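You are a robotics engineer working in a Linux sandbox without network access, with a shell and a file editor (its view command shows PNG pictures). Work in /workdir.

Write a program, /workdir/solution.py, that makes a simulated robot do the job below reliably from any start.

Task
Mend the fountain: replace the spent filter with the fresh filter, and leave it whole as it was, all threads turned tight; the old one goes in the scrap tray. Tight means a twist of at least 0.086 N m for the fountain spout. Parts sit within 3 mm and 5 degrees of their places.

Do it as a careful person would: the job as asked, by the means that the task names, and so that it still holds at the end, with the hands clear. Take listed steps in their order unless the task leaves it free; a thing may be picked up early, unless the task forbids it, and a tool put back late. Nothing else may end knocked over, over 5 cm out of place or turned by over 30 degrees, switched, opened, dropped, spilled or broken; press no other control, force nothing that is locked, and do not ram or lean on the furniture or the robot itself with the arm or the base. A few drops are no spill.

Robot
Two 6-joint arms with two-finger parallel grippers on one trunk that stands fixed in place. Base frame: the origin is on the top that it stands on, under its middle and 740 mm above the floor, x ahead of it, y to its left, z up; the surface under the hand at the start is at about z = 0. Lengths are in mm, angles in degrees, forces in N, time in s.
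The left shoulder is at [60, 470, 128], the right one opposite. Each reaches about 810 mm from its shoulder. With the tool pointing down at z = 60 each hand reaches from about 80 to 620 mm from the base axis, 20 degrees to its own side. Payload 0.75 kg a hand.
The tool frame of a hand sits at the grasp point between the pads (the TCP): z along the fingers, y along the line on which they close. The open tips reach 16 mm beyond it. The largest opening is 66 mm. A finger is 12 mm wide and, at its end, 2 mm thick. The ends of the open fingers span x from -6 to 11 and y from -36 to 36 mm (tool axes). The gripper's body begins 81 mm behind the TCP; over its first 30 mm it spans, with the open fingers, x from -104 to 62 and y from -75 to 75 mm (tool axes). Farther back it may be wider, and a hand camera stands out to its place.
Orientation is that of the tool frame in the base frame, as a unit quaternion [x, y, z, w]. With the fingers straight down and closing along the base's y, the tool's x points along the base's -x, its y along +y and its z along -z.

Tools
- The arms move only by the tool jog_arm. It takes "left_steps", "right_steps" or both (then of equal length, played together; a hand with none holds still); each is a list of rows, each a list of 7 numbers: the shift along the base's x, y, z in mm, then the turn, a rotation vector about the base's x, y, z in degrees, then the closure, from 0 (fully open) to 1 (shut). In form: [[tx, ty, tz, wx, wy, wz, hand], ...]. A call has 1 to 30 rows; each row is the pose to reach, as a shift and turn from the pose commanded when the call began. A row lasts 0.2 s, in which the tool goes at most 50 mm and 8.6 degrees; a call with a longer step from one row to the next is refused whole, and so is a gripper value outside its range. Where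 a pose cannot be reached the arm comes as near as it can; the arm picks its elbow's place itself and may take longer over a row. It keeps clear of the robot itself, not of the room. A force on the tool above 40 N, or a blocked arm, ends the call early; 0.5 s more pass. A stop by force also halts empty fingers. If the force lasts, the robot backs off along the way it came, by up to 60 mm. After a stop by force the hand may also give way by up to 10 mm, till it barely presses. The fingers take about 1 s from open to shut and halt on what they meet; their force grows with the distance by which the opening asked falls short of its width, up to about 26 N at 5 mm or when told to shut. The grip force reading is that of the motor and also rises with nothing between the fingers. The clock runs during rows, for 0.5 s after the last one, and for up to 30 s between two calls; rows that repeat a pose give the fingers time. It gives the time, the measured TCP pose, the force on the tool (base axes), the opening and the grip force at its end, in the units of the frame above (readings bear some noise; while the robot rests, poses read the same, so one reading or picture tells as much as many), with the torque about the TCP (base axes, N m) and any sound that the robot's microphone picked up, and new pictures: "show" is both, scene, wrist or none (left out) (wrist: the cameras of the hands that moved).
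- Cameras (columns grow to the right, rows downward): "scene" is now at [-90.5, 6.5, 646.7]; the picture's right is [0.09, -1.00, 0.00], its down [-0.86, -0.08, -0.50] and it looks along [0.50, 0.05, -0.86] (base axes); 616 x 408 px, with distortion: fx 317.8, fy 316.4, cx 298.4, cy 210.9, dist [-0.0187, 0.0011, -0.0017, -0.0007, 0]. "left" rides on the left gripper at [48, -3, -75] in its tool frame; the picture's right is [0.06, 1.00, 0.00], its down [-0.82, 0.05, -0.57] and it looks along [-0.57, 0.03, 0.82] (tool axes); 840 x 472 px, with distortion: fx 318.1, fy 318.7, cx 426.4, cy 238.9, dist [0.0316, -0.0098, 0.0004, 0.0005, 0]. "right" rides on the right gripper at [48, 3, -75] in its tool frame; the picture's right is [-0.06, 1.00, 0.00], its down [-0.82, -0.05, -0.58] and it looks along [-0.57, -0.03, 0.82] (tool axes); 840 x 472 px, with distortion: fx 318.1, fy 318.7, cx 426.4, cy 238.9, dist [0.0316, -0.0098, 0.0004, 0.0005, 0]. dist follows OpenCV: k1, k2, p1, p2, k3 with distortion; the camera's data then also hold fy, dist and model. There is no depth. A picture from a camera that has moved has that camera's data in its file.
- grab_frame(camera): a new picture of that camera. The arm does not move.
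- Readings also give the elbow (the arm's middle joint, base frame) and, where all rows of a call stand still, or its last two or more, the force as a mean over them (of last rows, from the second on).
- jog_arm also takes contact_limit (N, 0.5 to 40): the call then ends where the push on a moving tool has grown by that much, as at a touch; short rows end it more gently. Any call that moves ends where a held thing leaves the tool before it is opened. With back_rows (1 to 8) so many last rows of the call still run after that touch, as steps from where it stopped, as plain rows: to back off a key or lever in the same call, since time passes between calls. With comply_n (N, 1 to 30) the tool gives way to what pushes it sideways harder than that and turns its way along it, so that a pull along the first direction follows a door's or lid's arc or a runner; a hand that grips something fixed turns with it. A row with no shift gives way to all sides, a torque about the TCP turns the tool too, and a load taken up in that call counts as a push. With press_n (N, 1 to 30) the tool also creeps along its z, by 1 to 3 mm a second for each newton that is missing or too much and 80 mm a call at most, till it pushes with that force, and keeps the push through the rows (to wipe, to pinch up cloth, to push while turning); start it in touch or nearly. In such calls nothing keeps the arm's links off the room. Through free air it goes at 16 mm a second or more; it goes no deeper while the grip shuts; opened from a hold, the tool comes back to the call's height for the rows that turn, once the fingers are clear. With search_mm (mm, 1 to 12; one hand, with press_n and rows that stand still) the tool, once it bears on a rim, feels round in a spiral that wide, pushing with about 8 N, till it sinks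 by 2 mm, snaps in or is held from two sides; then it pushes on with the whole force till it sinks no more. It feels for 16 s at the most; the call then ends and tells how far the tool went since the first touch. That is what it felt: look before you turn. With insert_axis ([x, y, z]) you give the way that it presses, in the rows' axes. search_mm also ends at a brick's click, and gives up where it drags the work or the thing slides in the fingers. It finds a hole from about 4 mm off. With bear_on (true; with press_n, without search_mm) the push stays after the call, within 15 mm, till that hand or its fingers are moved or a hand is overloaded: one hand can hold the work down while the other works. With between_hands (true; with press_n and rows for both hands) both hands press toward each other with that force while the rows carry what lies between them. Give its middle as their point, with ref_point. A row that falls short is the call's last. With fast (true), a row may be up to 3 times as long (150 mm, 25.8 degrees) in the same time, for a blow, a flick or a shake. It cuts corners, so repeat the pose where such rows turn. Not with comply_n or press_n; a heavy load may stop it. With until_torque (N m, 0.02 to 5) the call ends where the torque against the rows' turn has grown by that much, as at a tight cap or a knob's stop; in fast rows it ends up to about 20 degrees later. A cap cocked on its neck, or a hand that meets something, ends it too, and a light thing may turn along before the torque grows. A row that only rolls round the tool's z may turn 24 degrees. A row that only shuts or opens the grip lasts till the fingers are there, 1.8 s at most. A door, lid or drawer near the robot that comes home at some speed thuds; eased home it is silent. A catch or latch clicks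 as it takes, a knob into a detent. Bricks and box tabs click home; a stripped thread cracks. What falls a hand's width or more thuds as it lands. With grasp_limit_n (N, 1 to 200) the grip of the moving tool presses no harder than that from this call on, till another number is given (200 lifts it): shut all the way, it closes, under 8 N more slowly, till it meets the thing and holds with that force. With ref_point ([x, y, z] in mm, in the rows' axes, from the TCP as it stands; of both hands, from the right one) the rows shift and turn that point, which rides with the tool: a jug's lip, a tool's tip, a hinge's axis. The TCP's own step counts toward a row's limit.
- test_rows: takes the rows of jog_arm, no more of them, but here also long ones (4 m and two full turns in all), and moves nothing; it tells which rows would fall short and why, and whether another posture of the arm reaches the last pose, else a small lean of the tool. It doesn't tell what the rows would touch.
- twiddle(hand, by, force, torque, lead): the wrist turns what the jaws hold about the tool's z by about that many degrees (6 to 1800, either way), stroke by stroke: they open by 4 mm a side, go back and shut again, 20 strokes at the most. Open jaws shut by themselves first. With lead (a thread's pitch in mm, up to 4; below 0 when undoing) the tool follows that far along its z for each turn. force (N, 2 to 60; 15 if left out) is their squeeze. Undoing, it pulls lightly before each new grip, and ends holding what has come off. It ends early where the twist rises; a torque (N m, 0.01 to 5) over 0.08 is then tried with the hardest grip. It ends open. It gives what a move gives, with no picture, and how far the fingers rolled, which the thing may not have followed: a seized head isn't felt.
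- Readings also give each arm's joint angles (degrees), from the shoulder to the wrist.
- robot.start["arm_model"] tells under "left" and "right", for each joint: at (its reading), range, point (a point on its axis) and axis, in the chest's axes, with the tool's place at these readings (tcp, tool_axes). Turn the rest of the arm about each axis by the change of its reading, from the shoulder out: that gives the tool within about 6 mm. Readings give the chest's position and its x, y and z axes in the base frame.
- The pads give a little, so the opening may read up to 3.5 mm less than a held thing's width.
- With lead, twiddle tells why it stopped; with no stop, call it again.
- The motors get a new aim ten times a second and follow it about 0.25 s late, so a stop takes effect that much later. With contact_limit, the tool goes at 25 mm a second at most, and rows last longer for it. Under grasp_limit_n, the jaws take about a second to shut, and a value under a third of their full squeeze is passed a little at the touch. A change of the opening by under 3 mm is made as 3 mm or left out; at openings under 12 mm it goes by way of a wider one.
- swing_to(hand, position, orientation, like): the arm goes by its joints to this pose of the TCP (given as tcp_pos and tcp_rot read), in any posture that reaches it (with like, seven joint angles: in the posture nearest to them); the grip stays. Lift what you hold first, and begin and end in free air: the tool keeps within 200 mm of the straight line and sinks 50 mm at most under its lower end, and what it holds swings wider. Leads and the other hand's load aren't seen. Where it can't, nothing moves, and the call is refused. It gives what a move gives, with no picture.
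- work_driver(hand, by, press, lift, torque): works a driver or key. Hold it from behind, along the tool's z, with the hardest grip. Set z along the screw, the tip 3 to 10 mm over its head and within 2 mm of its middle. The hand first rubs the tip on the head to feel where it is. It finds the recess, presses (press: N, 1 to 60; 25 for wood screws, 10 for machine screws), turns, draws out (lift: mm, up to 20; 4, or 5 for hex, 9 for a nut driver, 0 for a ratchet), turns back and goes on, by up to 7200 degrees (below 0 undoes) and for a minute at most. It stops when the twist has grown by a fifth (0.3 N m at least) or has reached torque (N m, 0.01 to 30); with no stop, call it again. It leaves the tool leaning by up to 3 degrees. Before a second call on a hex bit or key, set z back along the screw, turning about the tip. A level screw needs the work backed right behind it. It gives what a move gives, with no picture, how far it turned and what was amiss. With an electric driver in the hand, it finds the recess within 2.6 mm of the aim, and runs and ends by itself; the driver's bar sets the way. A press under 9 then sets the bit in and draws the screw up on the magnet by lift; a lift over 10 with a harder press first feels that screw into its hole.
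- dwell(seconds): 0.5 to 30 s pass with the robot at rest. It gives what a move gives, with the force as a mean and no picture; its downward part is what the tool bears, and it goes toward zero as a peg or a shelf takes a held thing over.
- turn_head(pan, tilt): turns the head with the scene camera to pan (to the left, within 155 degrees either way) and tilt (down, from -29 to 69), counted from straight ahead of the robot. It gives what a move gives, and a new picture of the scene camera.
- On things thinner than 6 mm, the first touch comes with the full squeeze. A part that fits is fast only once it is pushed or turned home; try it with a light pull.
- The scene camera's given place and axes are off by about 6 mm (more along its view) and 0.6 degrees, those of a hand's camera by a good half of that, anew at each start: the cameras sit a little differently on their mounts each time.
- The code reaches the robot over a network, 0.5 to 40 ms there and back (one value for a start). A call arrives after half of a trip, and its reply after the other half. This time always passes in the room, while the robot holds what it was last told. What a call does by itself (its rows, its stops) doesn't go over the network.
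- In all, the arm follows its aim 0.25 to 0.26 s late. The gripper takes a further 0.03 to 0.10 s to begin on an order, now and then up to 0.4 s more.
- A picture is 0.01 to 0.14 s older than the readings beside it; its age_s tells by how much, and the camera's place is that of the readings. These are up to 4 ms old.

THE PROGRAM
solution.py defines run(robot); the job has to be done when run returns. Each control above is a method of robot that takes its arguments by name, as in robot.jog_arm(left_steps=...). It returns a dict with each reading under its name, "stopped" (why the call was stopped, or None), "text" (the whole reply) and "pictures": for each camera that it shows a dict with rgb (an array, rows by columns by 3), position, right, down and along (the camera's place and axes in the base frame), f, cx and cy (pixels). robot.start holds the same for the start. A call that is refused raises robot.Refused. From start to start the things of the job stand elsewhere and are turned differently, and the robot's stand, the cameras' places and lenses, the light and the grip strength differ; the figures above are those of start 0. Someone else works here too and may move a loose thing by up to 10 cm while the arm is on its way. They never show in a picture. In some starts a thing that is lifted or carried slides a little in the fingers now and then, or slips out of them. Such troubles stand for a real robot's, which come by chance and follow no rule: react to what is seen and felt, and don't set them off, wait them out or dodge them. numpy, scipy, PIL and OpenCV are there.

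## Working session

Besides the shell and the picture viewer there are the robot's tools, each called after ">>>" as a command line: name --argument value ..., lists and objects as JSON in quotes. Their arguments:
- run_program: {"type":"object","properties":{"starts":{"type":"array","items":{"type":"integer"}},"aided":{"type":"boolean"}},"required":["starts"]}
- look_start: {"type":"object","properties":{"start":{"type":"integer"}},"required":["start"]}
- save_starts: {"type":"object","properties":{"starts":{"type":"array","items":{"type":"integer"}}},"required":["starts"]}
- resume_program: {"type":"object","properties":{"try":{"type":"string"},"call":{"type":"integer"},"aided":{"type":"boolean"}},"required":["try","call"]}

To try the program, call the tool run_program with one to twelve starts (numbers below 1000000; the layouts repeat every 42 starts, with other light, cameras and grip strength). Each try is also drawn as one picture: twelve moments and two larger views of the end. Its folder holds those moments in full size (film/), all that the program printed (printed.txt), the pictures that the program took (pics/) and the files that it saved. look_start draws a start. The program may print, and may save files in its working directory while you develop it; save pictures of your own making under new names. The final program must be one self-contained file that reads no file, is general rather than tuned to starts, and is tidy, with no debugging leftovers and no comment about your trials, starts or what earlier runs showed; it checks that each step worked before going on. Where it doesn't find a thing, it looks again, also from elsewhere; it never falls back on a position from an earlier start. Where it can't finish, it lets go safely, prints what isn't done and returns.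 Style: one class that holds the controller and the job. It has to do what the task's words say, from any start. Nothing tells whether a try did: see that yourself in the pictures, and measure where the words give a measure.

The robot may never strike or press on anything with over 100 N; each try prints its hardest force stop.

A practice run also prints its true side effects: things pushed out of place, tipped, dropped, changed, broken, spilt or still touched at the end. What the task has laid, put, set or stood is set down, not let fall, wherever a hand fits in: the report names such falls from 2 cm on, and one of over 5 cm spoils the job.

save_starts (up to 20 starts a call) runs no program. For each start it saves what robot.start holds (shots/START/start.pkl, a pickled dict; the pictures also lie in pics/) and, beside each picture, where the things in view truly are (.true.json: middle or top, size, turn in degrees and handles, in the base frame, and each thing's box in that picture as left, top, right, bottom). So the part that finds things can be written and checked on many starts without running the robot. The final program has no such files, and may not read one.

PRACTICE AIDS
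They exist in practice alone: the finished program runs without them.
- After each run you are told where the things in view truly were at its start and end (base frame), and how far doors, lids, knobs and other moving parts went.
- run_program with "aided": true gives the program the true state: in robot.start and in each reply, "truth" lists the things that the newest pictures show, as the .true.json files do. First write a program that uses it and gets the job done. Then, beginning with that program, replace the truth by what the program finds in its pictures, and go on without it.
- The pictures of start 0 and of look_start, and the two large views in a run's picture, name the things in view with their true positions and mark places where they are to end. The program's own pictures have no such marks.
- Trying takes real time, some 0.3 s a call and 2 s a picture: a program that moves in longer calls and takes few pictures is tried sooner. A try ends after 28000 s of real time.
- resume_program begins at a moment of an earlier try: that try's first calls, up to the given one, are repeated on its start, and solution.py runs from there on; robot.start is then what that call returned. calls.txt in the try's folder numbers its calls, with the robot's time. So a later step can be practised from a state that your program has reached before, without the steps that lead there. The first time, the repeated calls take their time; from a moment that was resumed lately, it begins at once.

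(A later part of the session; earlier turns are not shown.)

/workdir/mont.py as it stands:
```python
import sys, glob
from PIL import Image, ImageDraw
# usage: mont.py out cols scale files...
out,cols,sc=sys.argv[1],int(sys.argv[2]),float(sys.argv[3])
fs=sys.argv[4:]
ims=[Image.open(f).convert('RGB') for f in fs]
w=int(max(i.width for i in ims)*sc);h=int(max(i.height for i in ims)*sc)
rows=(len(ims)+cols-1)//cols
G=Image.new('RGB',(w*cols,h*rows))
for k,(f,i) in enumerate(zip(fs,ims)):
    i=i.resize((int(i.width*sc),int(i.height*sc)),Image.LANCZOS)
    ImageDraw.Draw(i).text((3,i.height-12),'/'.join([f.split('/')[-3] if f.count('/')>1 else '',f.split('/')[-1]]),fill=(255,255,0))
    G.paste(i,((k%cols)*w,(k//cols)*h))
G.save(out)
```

View /workdir/tmp/m.png

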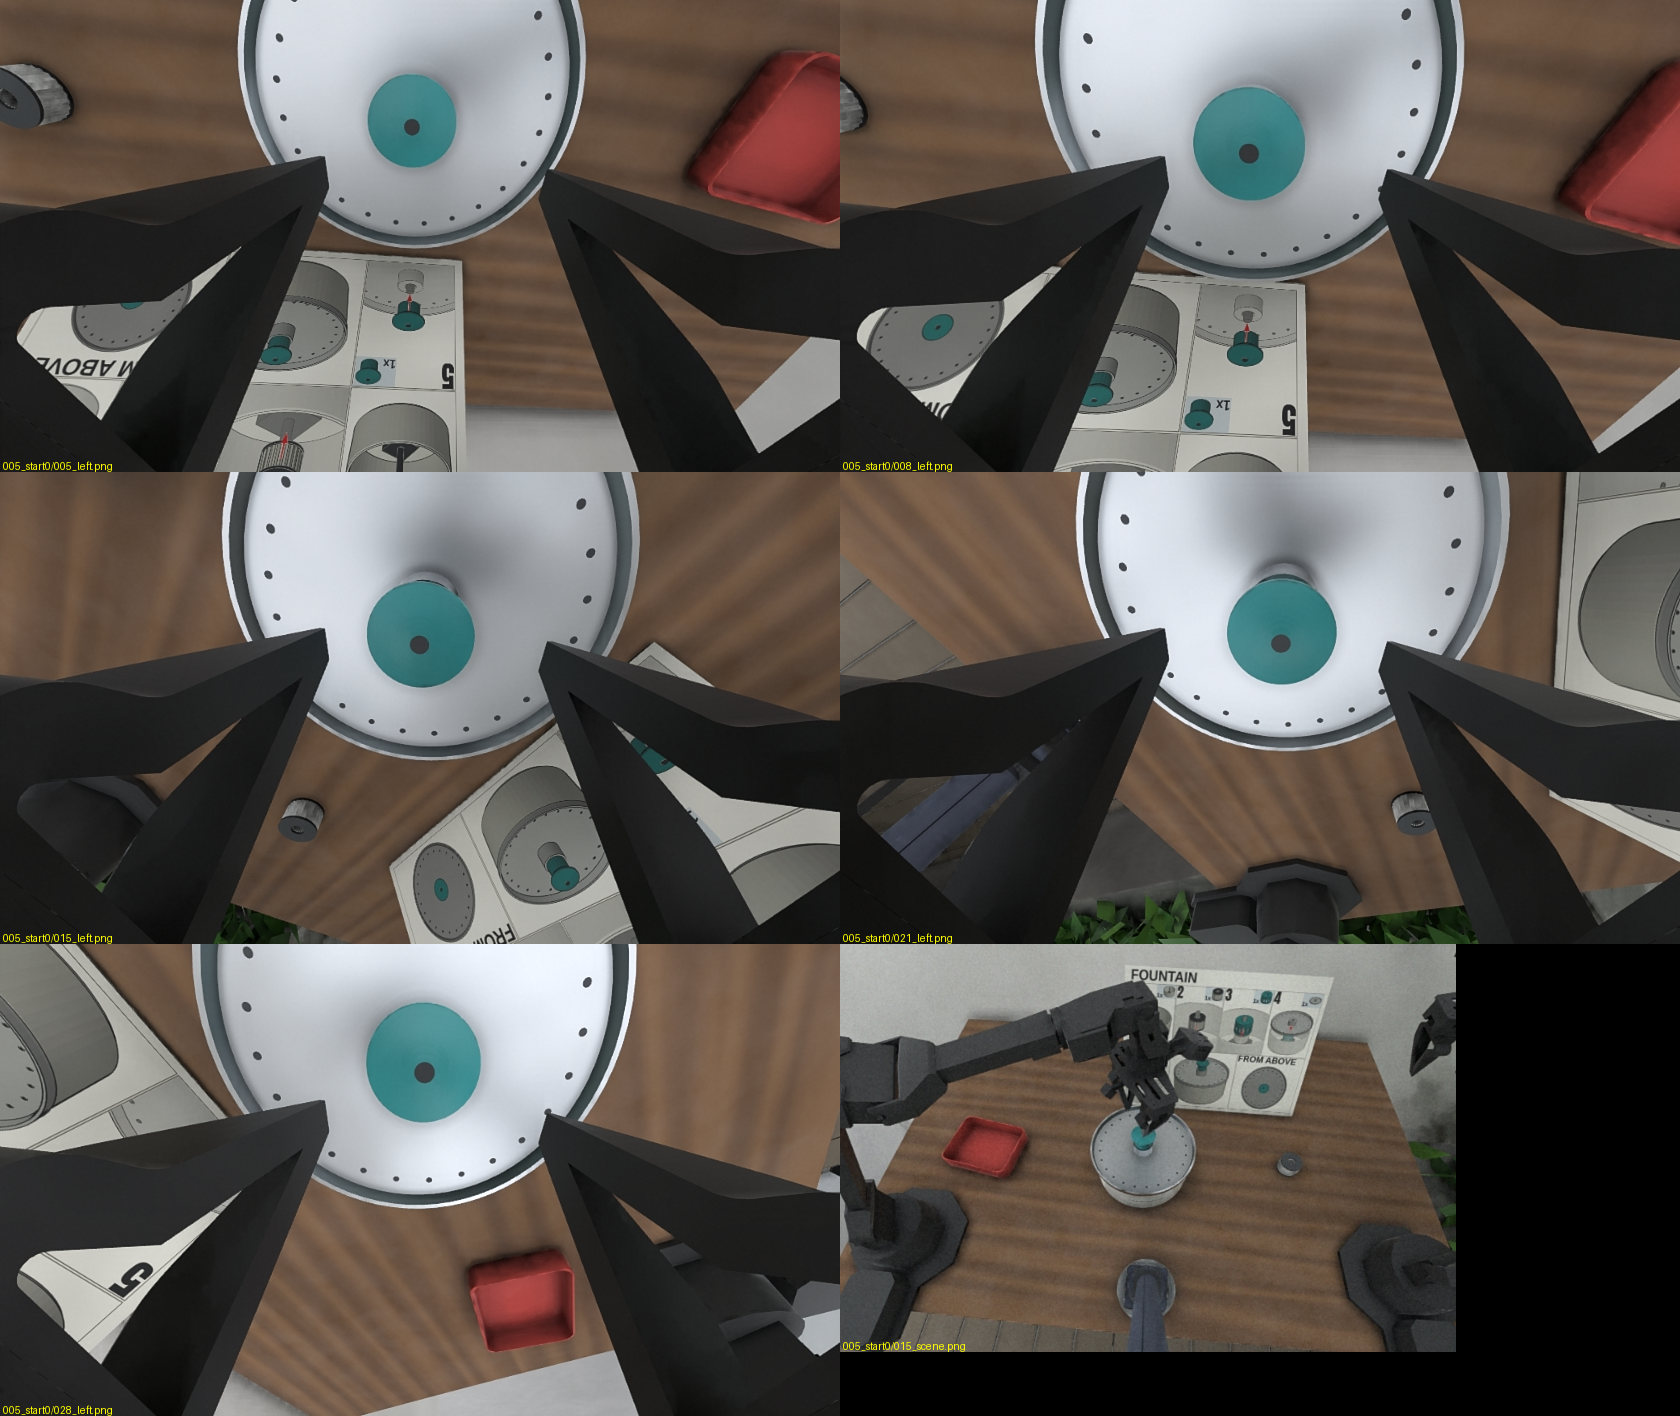

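```bash
cd /workdir
cat > vis.py <<'EOF'
import numpy as np, cv2
from scipy.spatial.transform import Rotation as Rot
from scipy.ndimage import map_coordinates
class Cam:
    def __init__(s,p):
        s.rgb=p['rgb']; s.K=np.array([[p['f'],0,p['cx']],[0,p['fy'],p['cy']],[0,0,1.]]); s.d=np.array(p['dist'],float)
        s.pos=np.array(p['position'],float)
        s.R=Rot.from_matrix(np.array([p['right'],p['down'],p['along']]).T).as_matrix()
    def pc(s,P):
        P=np.atleast_2d(P); x=P[:,0]/P[:,2]; y=P[:,1]/P[:,2]; r2=x*x+y*y
        k1,k2,p1,p2,k3=s.d
        g=1+k1*r2+k2*r2*r2
        xd=x*g+2*p1*x*y+p2*(r2+2*x*x); yd=y*g+p1*(r2+2*y*y)+2*p2*x*y
        return np.c_[xd*s.K[0,0]+s.K[0,2],yd*s.K[1,1]+s.K[1,2]]
    def proj(s,P): return s.pc((np.atleast_2d(P)-s.pos)@s.R)
    def rays_c(s,uv):
        n=cv2.undistortPoints(np.asarray(uv,float).reshape(-1,1,2),s.K,s.d).reshape(-1,2)
        return np.c_[n,np.ones(len(n))]
    def rays(s,uv): return s.rays_c(uv)@s.R.T
    def onz(s,uv,z):
        r=s.rays(uv); return s.pos+r*((z-s.pos[2])/r[:,2])[:,None]
EOF
cat > ba1.py <<'EOF'
import pickle, numpy as np, cv2
from vis import *
from scipy.optimize import least_squares
L=pickle.load(open('runs/005_start0/log.pkl','rb'))
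C=np.array([253,26,0.])
obs=[]
for tag,rep in L:
    if 'left' not in rep['pictures']: continue
    c=Cam(rep['pictures']['left']); im=c.rgb.astype(np.float32)
    teal=(np.minimum(im[...,1],im[...,2])-im[...,0])
    n,lab,st,cen=cv2.connectedComponentsWithStats((teal>35).astype(np.uint8))
    k=1+np.argmax(st[1:,4]); m=(lab==k).astype(np.uint8)
    cs,h=cv2.findContours(m,cv2.RETR_CCOMP,cv2.CHAIN_APPROX_NONE)
    cs=sorted(cs,key=len)[::-1]
    dot=cs[1].reshape(-1,2).mean(0)
    c0=cs[0].reshape(-1,2).mean(0)
    def radial(ch,c0,rmin,rmax,N=90):
        out=[]
        for a in np.linspace(0,2*np.pi,N,endpoint=False):
            t=np.arange(rmin,rmax,.25); p=c0+np.outer(t,[np.cos(a),np.sin(a)])
            v=map_coordinates(ch,[p[:,1],p[:,0]],order=1,cval=np.nan); g=-(v[4:]-v[:-4])
            g=np.nan_to_num(g); i=np.argmax(g); w=np.clip(g[max(i-5,0):i+6]-g[i]*.3,0,None); 
            out.append((p[2:-2][max(i-5,0):i+6]*w[:,None]).sum(0)/w.sum())
        return np.array(out)
    sp=radial(-im[...,0],c0,30,70)
    g=im.min(2)
    white=cv2.morphologyEx((g>125).astype(np.uint8),cv2.MORPH_CLOSE,np.ones((3,3)))
    # holes
    bh=cv2.morphologyEx(g,cv2.MORPH_BLACKHAT,np.ones((15,15)))
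    n,lab,st,cen=cv2.connectedComponentsWithStats((bh>60).astype(np.uint8))
    H=[]
    for i in range(1,n):
        if 8<st[i,4]<110 and st[i,4]>.55*st[i,2]*st[i,3] and st[i,1]>0:
            P=c.onz(cen[i],88)[0]-c.onz(dot,144)[0]
            if 70<np.hypot(*P[:2])<100: H.append(cen[i])
    H=np.array(H)
    # rim
    ctr=c.onz(dot,144)[0]; rim=[]
    for a in np.linspace(0,2*np.pi,180):
        t=np.arange(92,125,.1); P=np.c_[ctr[0]+t*np.cos(a),ctr[1]+t*np.sin(a),np.full(len(t),93)]
        p=c.proj(P)
        if p.min()<1 or p[:,1].max()>470: continue
        v=map_coordinates(im[...,2],[p[:,1],p[:,0]],order=1); r=map_coordinates(im[...,0]-im[...,2],[p[:,1],p[:,0]],order=1)
        gq=-(v[10:]-v[:-10]); ok=np.r_[r[25:],np.zeros(15)]>12
        gq=gq*ok; i=np.argmax(gq)
        if gq[i]>60: rim.append(p[i+5])
    obs.append((c,dot,sp,H,np.array(rim),rep))
    print(len(H),len(rim))
def res(x,rep=False):
    zr,rh,zh,zd,ph=x[:5]; R=[]
    for i,(c,dot,sp,H,rim,_) in enumerate(obs):
        d=x[5+6*i:11+6*i]; Rc=Rot.from_rotvec(d[3:]).as_matrix()@c.R; pos=c.pos+d[:3]-C
        def onz(uv,z):
            r=c.rays_c(uv)@Rc.T; return pos+r*((z-pos[2])/r[:,2])[:,None]
        R.append(onz(dot,zd)[0,:2]*3)
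        R.append((np.hypot(*onz(sp,144)[:,:2].T)-23)*1.5)
        R.append(np.hypot(*onz(rim,zr)[:,:2].T)-103)
        P=onz(H,zh); R.append((np.hypot(*P[:,:2].T)-rh)*2)
        a=np.arctan2(P[:,1],P[:,0]); 
        R.append(((a-ph+np.pi/NH)%(2*np.pi/NH)-np.pi/NH)*rh*2*W)
        R.append([d[5]*.1])
    return np.concatenate(R)
NH=24;W=0
x=np.r_[93,85,85,144,np.radians(-81),np.zeros(6*len(obs))]
x=least_squares(res,x,loss='soft_l1',f_scale=.3,x_scale='jac').x
print(x[:5])
i=2;c=obs[i][0];d=x[5+6*i:11+6*i]; Rc=Rot.from_rotvec(d[3:]).as_matrix()@c.R; pos=c.pos+d[:3]-C
r=c.rays_c(obs[i][3])@Rc.T;P=pos+r*((x[2]-pos[2])/r[:,2])[:,None];print(np.sort(np.degrees(np.arctan2(P[:,1],P[:,0]))).round(1))
W=1
s=least_squares(res,x,loss='soft_l1',f_scale=.3,x_scale='jac');x=s.x
print(x[:5],np.median(abs(s.fun)))
for i,o in enumerate(obs):
    d=x[5+6*i:11+6*i]; c=o[0]; tcp=np.array(o[5]['left_tcp_pos'])
    t=c.pos+d[:3]+Rot.from_rotvec(d[3:]).apply(tcp-c.pos)
    print(o[5]['left_joint angles'],'dtcp',(t-tcp).round(1),'drot',np.degrees(d[3:]).round(2))
EOF
python3 ba1.py
```

```text
17 72
17 48
17 53
17 65
16 89
18 87
17 65
14 82
[104.58237216  84.9607708   96.910941   150.06925312  -1.41371669]
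[-136.8 -121.7 -106.8  -76.7  -61.9  -46.8  -31.8  -16.8   -1.8   13.3
   28.3   38.6   50.6   58.2   73.2   88.3  103.2]
[104.60006127  84.86785627  97.09462978 150.05274109  -1.40769185] 0.09191368105138764
[66.6, 27.7, 0.0, 50.0, 0.1, 102.3, 66.6] dtcp [6.9 9.8 8.9] drot [0.49 3.17 1.88]
[66.6, 25.7, 0.0, 61.0, 0.2, 93.0, 66.6] dtcp [6.5 9.2 8.5] drot [0.45 3.28 2.29]
[66.4, 25.7, 0.0, 60.3, 0.0, 93.1, 36.4] dtcp [5.1 7.9 8.7] drot [0.33 3.38 2.17]
[66.5, 25.9, 0.0, 60.9, 0.1, 93.3, 6.1] dtcp [2.7 6.9 9. ] drot [0.35 3.49 2.28]
[66.5, 26.1, 0.0, 60.6, -0.2, 92.9, -23.7] dtcp [1.7 6.6 8.8] drot [  0.84   3.56 -12.73]
[66.5, 26.1, 0.0, 60.7, 0.0, 92.9, -54.1] dtcp [-3.1  8.6  9. ] drot [ 0.06  3.74 17.25]
[66.4, 26.2, 0.0, 60.6, 0.2, 93.4, 96.8] dtcp [11.5  6.1  8.7] drot [  1.41   2.98 -27.76]
[66.6, 25.7, 0.0, 60.6, -0.1, 93.1, 126.9] dtcp [ 3.  15.2  8.6] drot [ 0.31  3.35 17.24]
```

```bash
cd /workdir; cat > dev.py <<'EOF'
import os, pickle, numpy as np, cv2
from scipy.spatial.transform import Rotation as Rot
from scipy.optimize import least_squares
from vis import *
np.set_printoptions(suppress=True,linewidth=200)
LOG=[]
def down(yaw):
    return Rot.from_euler('z',yaw,degrees=True)*Rot.from_quat([0,1,0,0])
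def rv(*a): return Rot.from_rotvec(np.array(a,float),degrees=True)
class E:
    def __init__(s,robot):
        s.r=robot; s.last=robot.start; s.grip={h:(0 if robot.start[h+'_grip_width']>64 else 1) for h in('left','right')}
        LOG.append(('start',robot.start))
    def note(s,tag,rep,h):
        s.last=rep
        LOG.append((tag,rep))
        R=Rot.from_quat(rep[h+'_tcp_rot'])
        print(len(LOG)-1,tag,rep['clock'],rep[h+'_tcp_pos'],np.round((R*Rot.from_quat([0,1,0,0]).inv()).as_rotvec(degrees=True),1),'F',rep[h+'_contact_force'],'T',rep[h+'_ft_torque'],'w',rep[h+'_grip_width'],rep[h+'_gripper_force'],rep['stopped'])
        ex=[l for l in rep['text'].split('\n') if not l.startswith(('clock','left_','right_','chest','head','left joints','right joints'))]
        if ex: print('    ',ex)
        return rep
    def truth(s,*names):
        for t in s.last.get('truth',[]):
            if not names or any(n in t['name'] for n in names): print('     T',t)
    def rel(s,h,d,w=(0,0,0),show=None,step=25,hold=0,**k):
        d=np.array(d,float);w=np.array(w,float)
        n=int(max(1,np.ceil(np.linalg.norm(d)/step),np.ceil(np.linalg.norm(w)/7)))
        rows=[[*(d*(i+1)/n),*(w*(i+1)/n),s.grip[h]] for i in range(n)]
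        rows+=[rows[-1]]*hold
        rows=[[float(x) for x in r] for r in rows]
        if show: k['show']=show
        rep=s.r.jog_arm(**{h+'_steps':rows},**k)
        return s.note('rel %s'%np.round(d,1),rep,h)
    def go(s,h,p,R,n=1,show=None,**k):
        for i in range(n):
            d=np.array(p,float)-s.last[h+'_tcp_pos']
            w=(R*Rot.from_quat(s.last[h+'_tcp_rot']).inv()).as_rotvec(degrees=True)
            rep=s.rel(h,d,w,show=show if i==n-1 else None,**k)
        return rep
    def setgrip(s,h,g,**k):
        s.grip[h]=g
        return s.rel(h,(0,0,0),**k)
    def save(s): pickle.dump(LOG,open('log.pkl','wb'))
EOF
cat > solution.py <<'EOF'
import sys; sys.path.insert(0,'/workdir')
from dev import *
def run(robot):
    e=E(robot)
    try:
        # right hand as side observer
        e.go('right',[253,-150,230],down(90),n=1)
        e.go('right',[253,-130,140],rv(25,0,0)*down(90),n=2,show='wrist')
        R=rv(-.45,-3.28,0)*down(0)
        e.go('left',[246.5,17,190],R,n=3,show='wrist')
        e.go('left',[246.5,17,136],R,n=3,show='both')
        e.note('grab',robot.grab_frame(camera='right'),'left')
        rep=robot.twiddle(hand='left',by=-1080,lead=-2,force=20); e.note('tw',rep,'left')
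        e.note('grab',robot.grab_frame(camera='right'),'left'); e.truth('spout','basin','dish')
        e.note('grab',robot.grab_frame(camera='left'),'left')
    finally: e.save()
EOF
```

```text
(no output)
```

>>> run_program --starts '[0]' --aided true

```text
start 0: the program crashed; ended at 12 s after 10 calls; force stops 0; side effects: none; picture: runs/006_start0/film.png
truly, at the start (base frame, mm): fountain basin middle [253.0, 26.0, 61.0], turned -81.0 degrees; fresh filter middle [285.0, -296.0, 15.0], turned -64.0 degrees; drinking dish middle [253.0, 26.0, 97.0], turned -81.0 degrees; fountain spout middle [253.0, 26.0, 128.0], turned -81.0 degrees; scrap top [271.0, 380.0, 4.0], turned -100.0 degrees; scrap tray middle [271.0, 380.0, 18.0], turned -100.0 degrees; leaflet middle [527.0, -119.0, 133.0], turned -90.0 degrees
truly, at the end (base frame, mm): fountain basin middle [253.0, 26.0, 61.0], turned -81.0 degrees; fresh filter middle [285.0, -296.0, 15.0], turned -64.0 degrees; drinking dish middle [253.0, 26.0, 97.0], turned -81.0 degrees; fountain spout middle [253.0, 26.0, 128.0], turned -81.0 degrees; scrap top [271.0, 380.0, 4.0], turned -100.0 degrees; leaflet middle [527.0, -119.0, 133.0], turned -90.0 degrees; scrap tray middle [271.0, 380.0, 18.0], turned -100.0 degrees
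1 rel [-16.1 -46.9 -74.4] 3.1 [251.5, -148.9, 228.5] [ 0.8  2.4 89.8] F [3.7, 8.0, 3.3] T [-0.1, 0.09, -0.1] w 66.0 0.0 None
2 rel [  1.5  18.9 -88.5] 4.5 [252.3, -133.1, 140.4] [ 19.6 -19.6  88.7] F [4.4, 6.2, -1.0] T [-0.08, 0.02, 0.0] w 66.0 0.1 None
3 rel [ 0.7  3.1 -0.4] 5.2 [252.3, -132.8, 140.0] [ 19.7 -20.   88.4] F [0.4, -1.0, -0.8] T [-0.1, 0.1, 0.09] w 66.0 0.0 None
4 rel [ -98.6 -220.2  -73.5] 7.9 [246.1, 21.2, 187.4] [ 0.1 -3.4 -0.2] F [-3.1, 10.2, -2.8] T [-0.01, 0.06, -0.09] w 66.0 0.1 None
5 rel [ 0.4 -4.2  2.6] 8.7 [247.1, 16.5, 190.0] [-0.2 -3.3  0. ] F [-2.5, 10.7, -3.7] T [-0.07, -0.01, -0.04] w 66.0 0.0 None
6 rel [-0.6  0.5  0. ] 9.6 [247.8, 15.5, 190.3] [-0.5 -3.6  0.1] F [2.4, -2.2, 3.4] T [0.09, 0.09, -0.09] w 66.0 0.0 None
7 rel [ -1.3   1.5 -54.3] 10.8 [245.7, 17.4, 133.4] [-0.3 -3.2  0.1] F [3.2, -7.8, 1.5] T [0.07, -0.04, -0.1] w 66.0 0.0 None
8 rel [ 0.8 -0.4  2.6] 11.5 [245.2, 18.9, 133.2] [ 0.  -3.   0.2] F [-0.5, 2.9, -3.2] T [-0.09, -0.07, -0.07] w 66.0 0.1 None
9 rel [ 1.3 -1.9  2.8] 12.2 [245.6, 16.6, 137.0] [-0.5 -3.1  0. ] F [-2.4, 4.5, -2.8] T [-0.03, -0.06, 0.08] w 66.0 0.0 None
Traceback (most recent call last):
  File "solution.py", line 12, in run
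    e.note('grab',robot.grab_frame(camera='right'),'left')
    ~~~~~~^^^^^^^^^^^^^^^^^^^^^^^^^^^^^^^^^^^^^^^^^^^^^^^^
  File "/workdir/dev.py", line 17, in note
    R=Rot.from_quat(rep[h+'_tcp_rot'])
                    ~~~^^^^^^^^^^^^^^
KeyError: 'left_tcp_rot'
```

```bash
cd /workdir; python3 - <<'EOF'
import pickle
L=pickle.load(open('runs/006_start0/log.pkl','rb'))
print({k:v for k,v in L[-1][1].items() if k not in('pictures','truth')})
EOF
python3 - <<'EOF'
s=open('/workdir/dev.py').read()
s=s.replace("        s.last=rep\n        LOG.append((tag,rep))\n","        LOG.append((tag,rep))\n        if h+'_tcp_rot' not in rep:\n            s.last={**s.last,**rep}; return rep\n        s.last=rep\n")
open('/workdir/dev.py','w').write(s)
EOF
P=runs/006_start0/pics; ls $P | grep png; python3 mont.py tmp/m.png 2 1 $(ls $P/*.png | grep -v 000_)
```

```text
{'stopped': None, 'text': 'taken', 'taken': ''}
000_left.png
000_right.png
000_scene.png
003_right.png
007_left.png
011_left.png
011_scene.png
012_right.png
```

View /workdir/tmp/m.png

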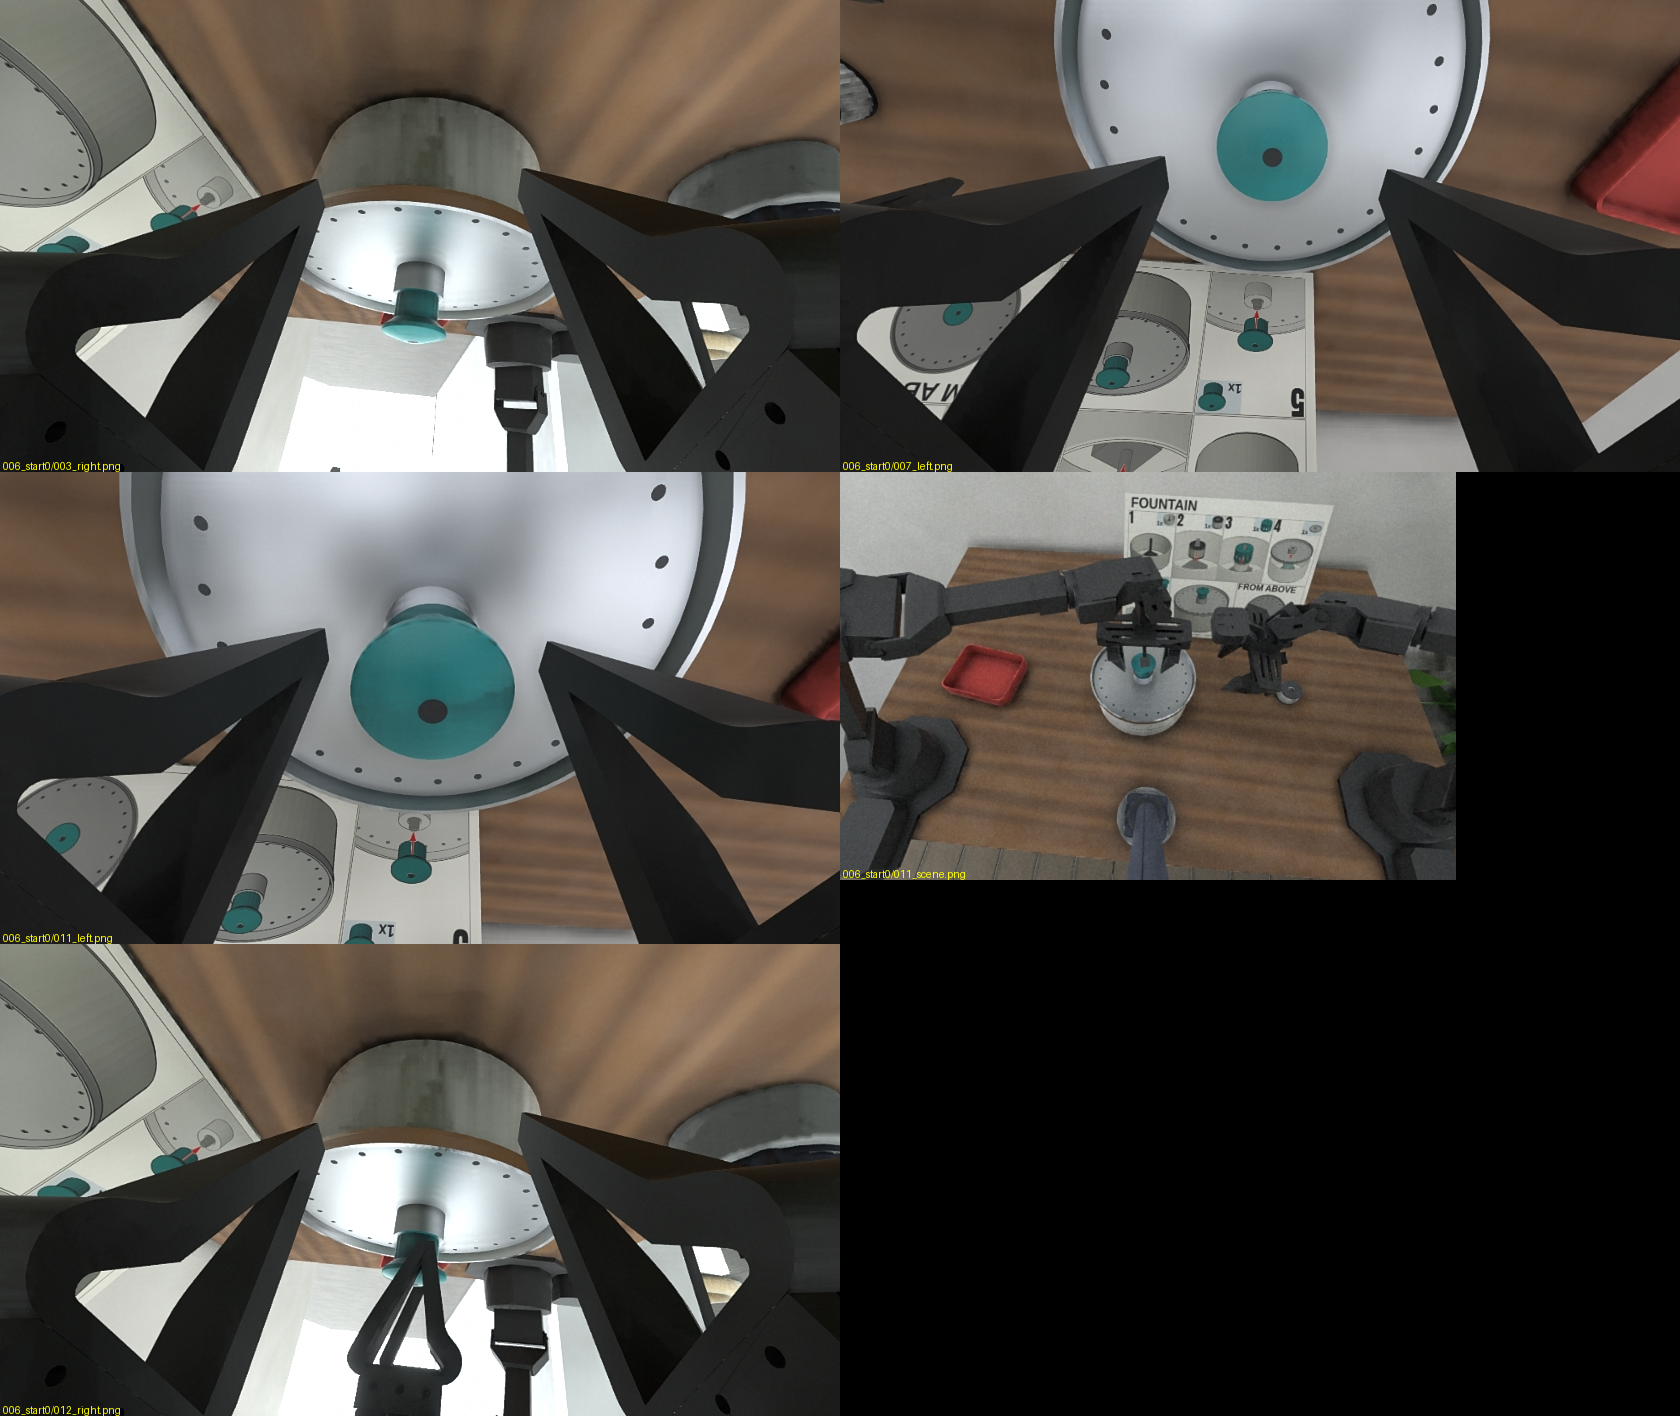

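```bash
cd /workdir; cat > solution.py <<'EOF'
import sys; sys.path.insert(0,'/workdir')
from dev import *
def run(robot):
    e=E(robot)
    try:
        for k in range(4):
            rep=robot.twiddle(hand='left',by=-360,lead=-2,force=20); e.note('tw',rep,'left')
            e.note('grab',robot.grab_frame(camera='right'),'left'); e.truth('spout','basin','dish')
            e.note('grab',robot.grab_frame(camera='left'),'left')
            if e.last['left_grip_width']<48: break
    finally: e.save()
EOF
```

```text
(no output)
```

>>> resume_program --try "runs/006_start0" --call 9 --aided true

```text
start 0: the program ran to its end; ended at 307 s after 12 calls; force stops 0; side effects: none; picture: runs/007_start0/film.png
truly, at the start (base frame, mm): fountain basin middle [253.0, 26.0, 61.0], turned -81.0 degrees; fresh filter middle [285.0, -296.0, 15.0], turned -64.0 degrees; drinking dish middle [253.0, 26.0, 97.0], turned -81.0 degrees; fountain spout middle [253.0, 26.0, 128.0], turned -81.0 degrees; scrap top [271.0, 380.0, 4.0], turned -100.0 degrees; scrap tray middle [271.0, 380.0, 18.0], turned -100.0 degrees; leaflet middle [527.0, -119.0, 133.0], turned -90.0 degrees
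truly, at the end (base frame, mm): fountain basin middle [254.0, 29.0, 61.0], turned -69.0 degrees; fresh filter middle [285.0, -296.0, 15.0], turned -64.0 degrees; drinking dish middle [254.0, 29.0, 97.0], turned -64.0 degrees; fountain spout middle [254.0, 29.0, 129.0], turned 119.0 degrees; scrap top [271.0, 380.0, 4.0], turned -100.0 degrees; leaflet middle [527.0, -119.0, 133.0], turned -90.0 degrees; scrap tray middle [271.0, 380.0, 18.0], turned -100.0 degrees
.8, 107.9] [-0.8 -3.2 12.5] F [-1.3, 4.9, -1.8] T [-0.1, 0.01, 0.05] w 66.0 0.0 it turns too hard, or the strokes slip, at about 0.55 N m
     ['fingers rolled: -65.0', 'strokes: 5', 'stopped: it turns too hard, or the strokes slip, at about 0.55 N m']
     T {'name': 'fountain basin', 'centre': [255.0, 30.0, 61.0], 'size': [200.0, 200.0, 122.0], 'yaw': -78.0, 'tilt': 0, 'foot_top_z': [0.0, 123.0]}
     T {'name': 'drinking dish', 'centre': [255.0, 30.0, 97.0], 'size': [206.0, 206.0, 31.0], 'yaw': -73.0, 'tilt': 0, 'foot_top_z': [81.0, 112.0]}
     T {'name': 'fountain spout', 'centre': [255.0, 30.0, 128.0], 'size': [46.0, 46.0, 32.0], 'yaw': -19.0, 'tilt': 0, 'foot_top_z': [112.0, 144.0]}
4 tw 174.4 [251.9, 15.2, 122.1] [ -2.7  -1.3 106.7] F [1.0, -3.8, 0.7] T [0.04, 0.11, 0.04] w 66.0 0.0 None
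     ['fingers rolled: -155.0', 'strokes: 4']
     T {'name': 'fountain basin', 'centre': [254.0, 29.0, 61.0], 'size': [200.0, 200.0, 122.0], 'yaw': -69.0, 'tilt': 0, 'foot_top_z': [0.0, 123.0]}
     T {'name': 'drinking dish', 'centre': [254.0, 29.0, 97.0], 'size': [206.0, 206.0, 31.0], 'yaw': -64.0, 'tilt': 0, 'foot_top_z': [81.0, 112.0]}
     T {'name': 'fountain spout', 'centre': [254.0, 29.0, 129.0], 'size': [46.0, 46.0, 32.0], 'yaw': 116.0, 'tilt': 0, 'foot_top_z': [113.0, 145.0]}
7 tw 239.6 [255.8, 13.5, 105.0] [ -1.5  -2.4 107.2] F [0.8, -1.3, 2.0] T [0.01, 0.05, -0.02] w 66.0 0.1 None
     ['fingers rolled: -3.0', 'strokes: 3']
     T {'name': 'fountain basin', 'centre': [254.0, 29.0, 61.0], 'size': [200.0, 200.0, 122.0], 'yaw': -69.0, 'tilt': 0, 'foot_top_z': [0.0, 123.0]}
     T {'name': 'drinking dish', 'centre': [254.0, 29.0, 97.0], 'size': [206.0, 206.0, 31.0], 'yaw': -64.0, 'tilt': 0, 'foot_top_z': [81.0, 112.0]}
     T {'name': 'fountain spout', 'centre': [254.0, 29.0, 129.0], 'size': [46.0, 46.0, 32.0], 'yaw': 116.0, 'tilt': 0, 'foot_top_z': [113.0, 145.0]}
10 tw 306.8 [258.4, 11.6, 110.0] [ -0.8  -2.1 107.6] F [-1.8, 3.6, 0.2] T [-0.04, -0.06, -0.05] w 65.5 0.1 None
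     ['fingers rolled: -3.0', 'strokes: 3']
     T {'name': 'fountain basin', 'centre': [254.0, 29.0, 61.0], 'size': [200.0, 200.0, 122.0], 'yaw': -69.0, 'tilt': 0, 'foot_top_z': [0.0, 123.0]}
     T {'name': 'drinking dish', 'centre': [254.0, 29.0, 97.0], 'size': [206.0, 206.0, 31.0], 'yaw': -64.0, 'tilt': 0, 'foot_top_z': [81.0, 112.0]}
     T {'name': 'fountain spout', 'centre': [254.0, 29.0, 129.0], 'size': [46.0, 46.0, 32.0], 'yaw': 119.0, 'tilt': 0, 'foot_top_z': [113.0, 145.0]}
```

```bash
cd /workdir; head -c 1200 runs/007_start0/printed.txt; cat runs/007_start0/calls.txt;  P=runs/007_start0/pics; python3 mont.py tmp/m.png 2 .7 $(ls $P/*.png | tail -8)
```

```text
1 tw 106.9 [248.8, 20.8, 107.9] [-0.8 -3.2 12.5] F [-1.3, 4.9, -1.8] T [-0.1, 0.01, 0.05] w 66.0 0.0 it turns too hard, or the strokes slip, at about 0.55 N m
     ['fingers rolled: -65.0', 'strokes: 5', 'stopped: it turns too hard, or the strokes slip, at about 0.55 N m']
     T {'name': 'fountain basin', 'centre': [255.0, 30.0, 61.0], 'size': [200.0, 200.0, 122.0], 'yaw': -78.0, 'tilt': 0, 'foot_top_z': [0.0, 123.0]}
     T {'name': 'drinking dish', 'centre': [255.0, 30.0, 97.0], 'size': [206.0, 206.0, 31.0], 'yaw': -73.0, 'tilt': 0, 'foot_top_z': [81.0, 112.0]}
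     T {'name': 'fountain spout', 'centre': [255.0, 30.0, 128.0], 'size': [46.0, 46.0, 32.0], 'yaw': -19.0, 'tilt': 0, 'foot_top_z': [112.0, 144.0]}
4 tw 174.4 [251.9, 15.2, 122.1] [ -2.7  -1.3 106.7] F [1.0, -3.8, 0.7] T [0.04, 0.11, 0.04] w 66.0 0.0 None
     ['fingers rolled: -155.0', 'strokes: 4']
     T {'name': 'fountain basin', 'centre': [254.0, 29.0, 61.0], 'size': [200.0, 200.0, 122.0], 'yaw': -69.0, 'tilt': 0, 'foot_top_z': [0.0, 123.0]}
     T {'name': 'drinking dish', 'centre': [254.0, 29.0, 97.0], 'size': [206.0, 206.0, 31.0], 'yaw': -64.0, 'tilt': 0, 'foot_top_z': [81.0, 112.0]}
     T {'name': 'fountain spo1 3.1 s jog_arm
2 4.5 s jog_arm
3 5.2 s jog_arm
4 7.9 s jog_arm
5 8.7 s jog_arm
6 9.6 s jog_arm
7 10.8 s jog_arm
8 11.5 s jog_arm
9 12.2 s jog_arm
10 106.9 s twiddle
11 106.9 s grab_frame
12 107.0 s grab_frame
13 174.4 s twiddle
14 174.4 s grab_frame
15 174.4 s grab_frame
16 239.6 s twiddle
17 239.6 s grab_frame
18 239.6 s grab_frame
19 306.8 s twiddle
20 306.8 s grab_frame
21 306.9 s grab_frame
```

View /workdir/tmp/m.png

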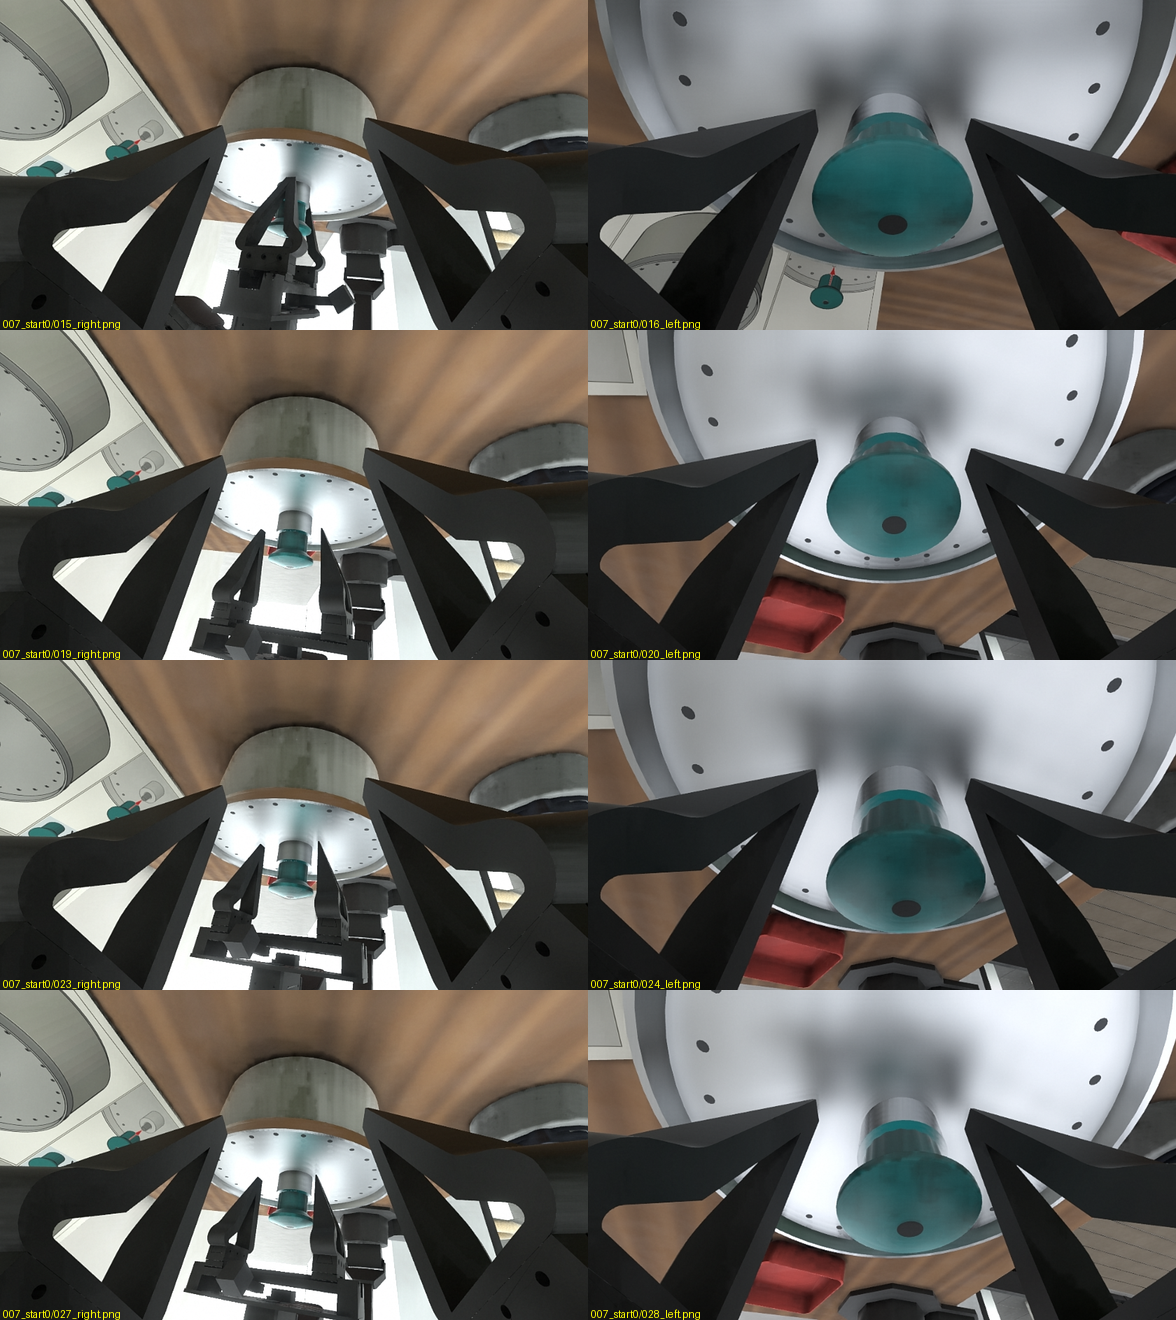

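```bash
cd /workdir
cat > fk.py <<'EOF'
import pickle, numpy as np
from scipy.spatial.transform import Rotation as Rot
from scipy.optimize import least_squares
np.set_printoptions(suppress=True,linewidth=200,precision=3)
def zero_model(m):
    idx=[0,1,3,4,5,6]
    P=[np.array(m['point'][i],float)+[0,0,128] for i in idx]; A=[np.array(m['axis'][i],float) for i in idx]; q=[m['at'][i] for i in idx]
    t=np.array(m['tcp'],float)+[0,0,128]; R=np.array(m['tool_axes']).T
    for j in range(5,-1,-1):
        r=Rot.from_rotvec(-A[j]/np.linalg.norm(A[j])*q[j],degrees=True)
        for k in range(j+1,6): P[k]=P[j]+r.apply(P[k]-P[j]); A[k]=r.apply(A[k])
        t=P[j]+r.apply(t-P[j]); R=r.as_matrix()@R
    return np.array(P),np.array(A),t,R
if __name__=='__main__':
    for h in('left','right'):
        Z=[zero_model(pickle.load(open(f'shots/{s}/start.pkl','rb'))['arm_model'][h]) for s in range(46)]
        for k in range(4):
            a=np.array([z[k] for z in Z]); print(h,k,a.mean(0),'sd',a.std(0).max())
EOF
python3 fk.py
```

```text
left 0 [[ 60.    470.     80.   ]
 [ 60.    470.    128.   ]
 [119.547 469.992 428.035]
 [119.54  469.992 628.028]
 [119.548 470.001 728.023]
 [119.548 469.996 832.755]] sd 0.06629181507219253
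left 1 [[ 0.  0. -1.]
 [-0.  1.  0.]
 [-0.  1.  0.]
 [ 0. -0. -1.]
 [ 0.  1. -0.]
 [ 0. -0. -1.]] sd 9.390266013421903e-05
left 2 [119.459 469.988 927.764] sd 0.07351564681421624
left 3 [[ 1.     0.001 -0.001]
 [-0.001  1.     0.   ]
 [ 0.001 -0.     1.   ]] sd 0.00011071164718234563
right 0 [[  60.    -470.      80.   ]
 [  60.    -470.     128.   ]
 [ 119.543 -469.998  428.029]
 [ 119.536 -469.994  628.026]
 [ 119.538 -469.996  728.027]
 [ 119.53  -470.007  832.767]] sd 0.07007544634211552
right 1 [[ 0.  0.  1.]
 [-0.  1.  0.]
 [-0.  1. -0.]
 [ 0. -0.  1.]
 [-0.  1.  0.]
 [ 0. -0.  1.]] sd 0.00010170194858582986
right 2 [ 119.467 -470.012  927.77 ] sd 0.07007208239228595
right 3 [[ 1.    -0.001 -0.001]
 [ 0.001  1.    -0.   ]
 [ 0.001  0.     1.   ]] sd 0.00011950269219036456
```

```bash
cd /workdir; cat > kin.py <<'EOF'
import numpy as np
from scipy.spatial.transform import Rotation as Rot
SH={'left':np.array([60,470,128.]),'right':np.array([60,-470,128.])}
SG={'left':np.array([-1,1,1,-1,1,-1.]),'right':np.ones(6)}
UP=np.array([59.55,0,300.03]); FORE=300.; HAND=199.74
def Rz(a): c,s=np.cos(a),np.sin(a); return np.array([[c,-s,0],[s,c,0],[0,0,1]])
def Ry(a): c,s=np.cos(a),np.sin(a); return np.array([[c,0,s],[0,1,0],[-s,0,c]])
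def fk(h,q):
    a=np.radians(q); R2=Rz(a[0])@Ry(a[1]); R3=R2@Ry(a[2]); R=R3@Rz(a[3])@Ry(a[4])@Rz(a[5])
    return SH[h]+R2@UP+R3[:,2]*FORE+R[:,2]*HAND,R
def jac(h,q):
    a=np.radians(q); R1=Rz(a[0]);R2=R1@Ry(a[1]); R3=R2@Ry(a[2]); R4=R3@Rz(a[3]);R=R4@Ry(a[4])@Rz(a[5])
    e=SH[h]+R2@UP; w=e+R3[:,2]*FORE; t=w+R[:,2]*HAND
    A=[R1[:,2],R1[:,1],R1[:,1],R3[:,2],R4[:,1],R[:,2]];P=[SH[h],SH[h],e,w,w,w]
    return np.array([np.r_[np.cross(x,t-p),x] for x,p in zip(A,P)]).T
def ik(h,p,R):
    w=p-R[:,2]*HAND-SH[h]; q1=np.arctan2(w[1],w[0]); r=np.hypot(w[0],w[1]); d=np.linalg.norm(w)
    L=np.linalg.norm(UP); off=np.arctan2(UP[0],UP[2])
    b=np.arccos(np.clip((d*d-L*L-FORE**2)/(2*L*FORE),-1,1))
    q2=np.arctan2(r,w[2])-np.arctan2(FORE*np.sin(b),L+FORE*np.cos(b))-off; q3=b+off
    M=(Rz(q1)@Ry(q2+q3)).T@R
    q5=np.arccos(np.clip(M[2,2],-1,1)); q4=np.arctan2(M[1,2],M[0,2]); q6=np.arctan2(M[2,1],-M[2,0])
    return np.degrees([q1,q2,q3,q4,q5,q6])
def meas(h,rep):
    return np.array(rep[h+'_tcp_pos'],float),Rot.from_quat(rep[h+'_tcp_rot']).as_matrix()
def qread(h,rep): return np.array(rep[h+'_joint angles'])[[0,1,3,4,5,6]]*SG[h]
def D(yaw): return Rz(np.radians(yaw))@np.diag([-1.,1,-1])
EOF
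cat > solution.py <<'EOF'
import sys; sys.path.insert(0,'/workdir')
from kin import *
import pickle
np.set_printoptions(suppress=True,linewidth=200,precision=2)
LOG=[]
def run(robot):
    h='left'
    robot.jog_arm(right_steps=[[0,-25.*i,0,0,0,0,0] for i in range(1,11)])
    p,R=np.array([250.,50,220]),D(0)
    r=robot.swing_to(hand=h,position=list(p),orientation=[0,1,0,0])
    st={'q':ik(h,p,R)}
    def note(tag,r):
        qm=ik(h,*meas(h,r)); J=jac(h,qm); J[:3]/=1000
        tau=J.T@np.r_[r[h+'_contact_force'],r[h+'_ft_torque']]
        LOG.append((tag,st['q'].copy(),r)); print(tag.ljust(22),r['clock'],'cmd-meas',st['q']-qm,'tau',tau,r['stopped'] or '')
    note('swing',r); print(r['text']); print(ik(h,*meas(h,r)),qread(h,r))
    note('dwell',robot.dwell(seconds=2)); note('dwell',robot.dwell(seconds=10))
    def mv(dq,n):
        q0=st['q']; p0,R0=fk(h,q0); rows=[]
        for i in range(1,n+1):
            p,R=fk(h,q0+np.array(dq)*i/n)
            rows.append([*map(float,p-p0),*map(float,Rot.from_matrix(R@R0.T).as_rotvec(degrees=True)),0])
        st['q']=q0+dq
        note('mv %s'%dq,robot.jog_arm(left_steps=rows))
    s=[3,-3,3,3,3,3]
    for k in (1,-1,1,-1):
        mv([k*x for x in s],6); note('dwell',robot.dwell(seconds=.5)); note('dwell',robot.dwell(seconds=2))
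    for i in range(10): mv([.2,-.2,.2,.2,.2,.2],1)
    for i in range(10): mv([-.2,.2,-.2,-.2,-.2,-.2],1)
    mv([30,-20,25,0,-5,30],15)
    for k in (1,-1,1,-1):
        mv([k*x for x in s],6); note('dwell',robot.dwell(seconds=2))
    pickle.dump(LOG,open('log.pkl','wb'))
EOF
```

```text
(no output)
```

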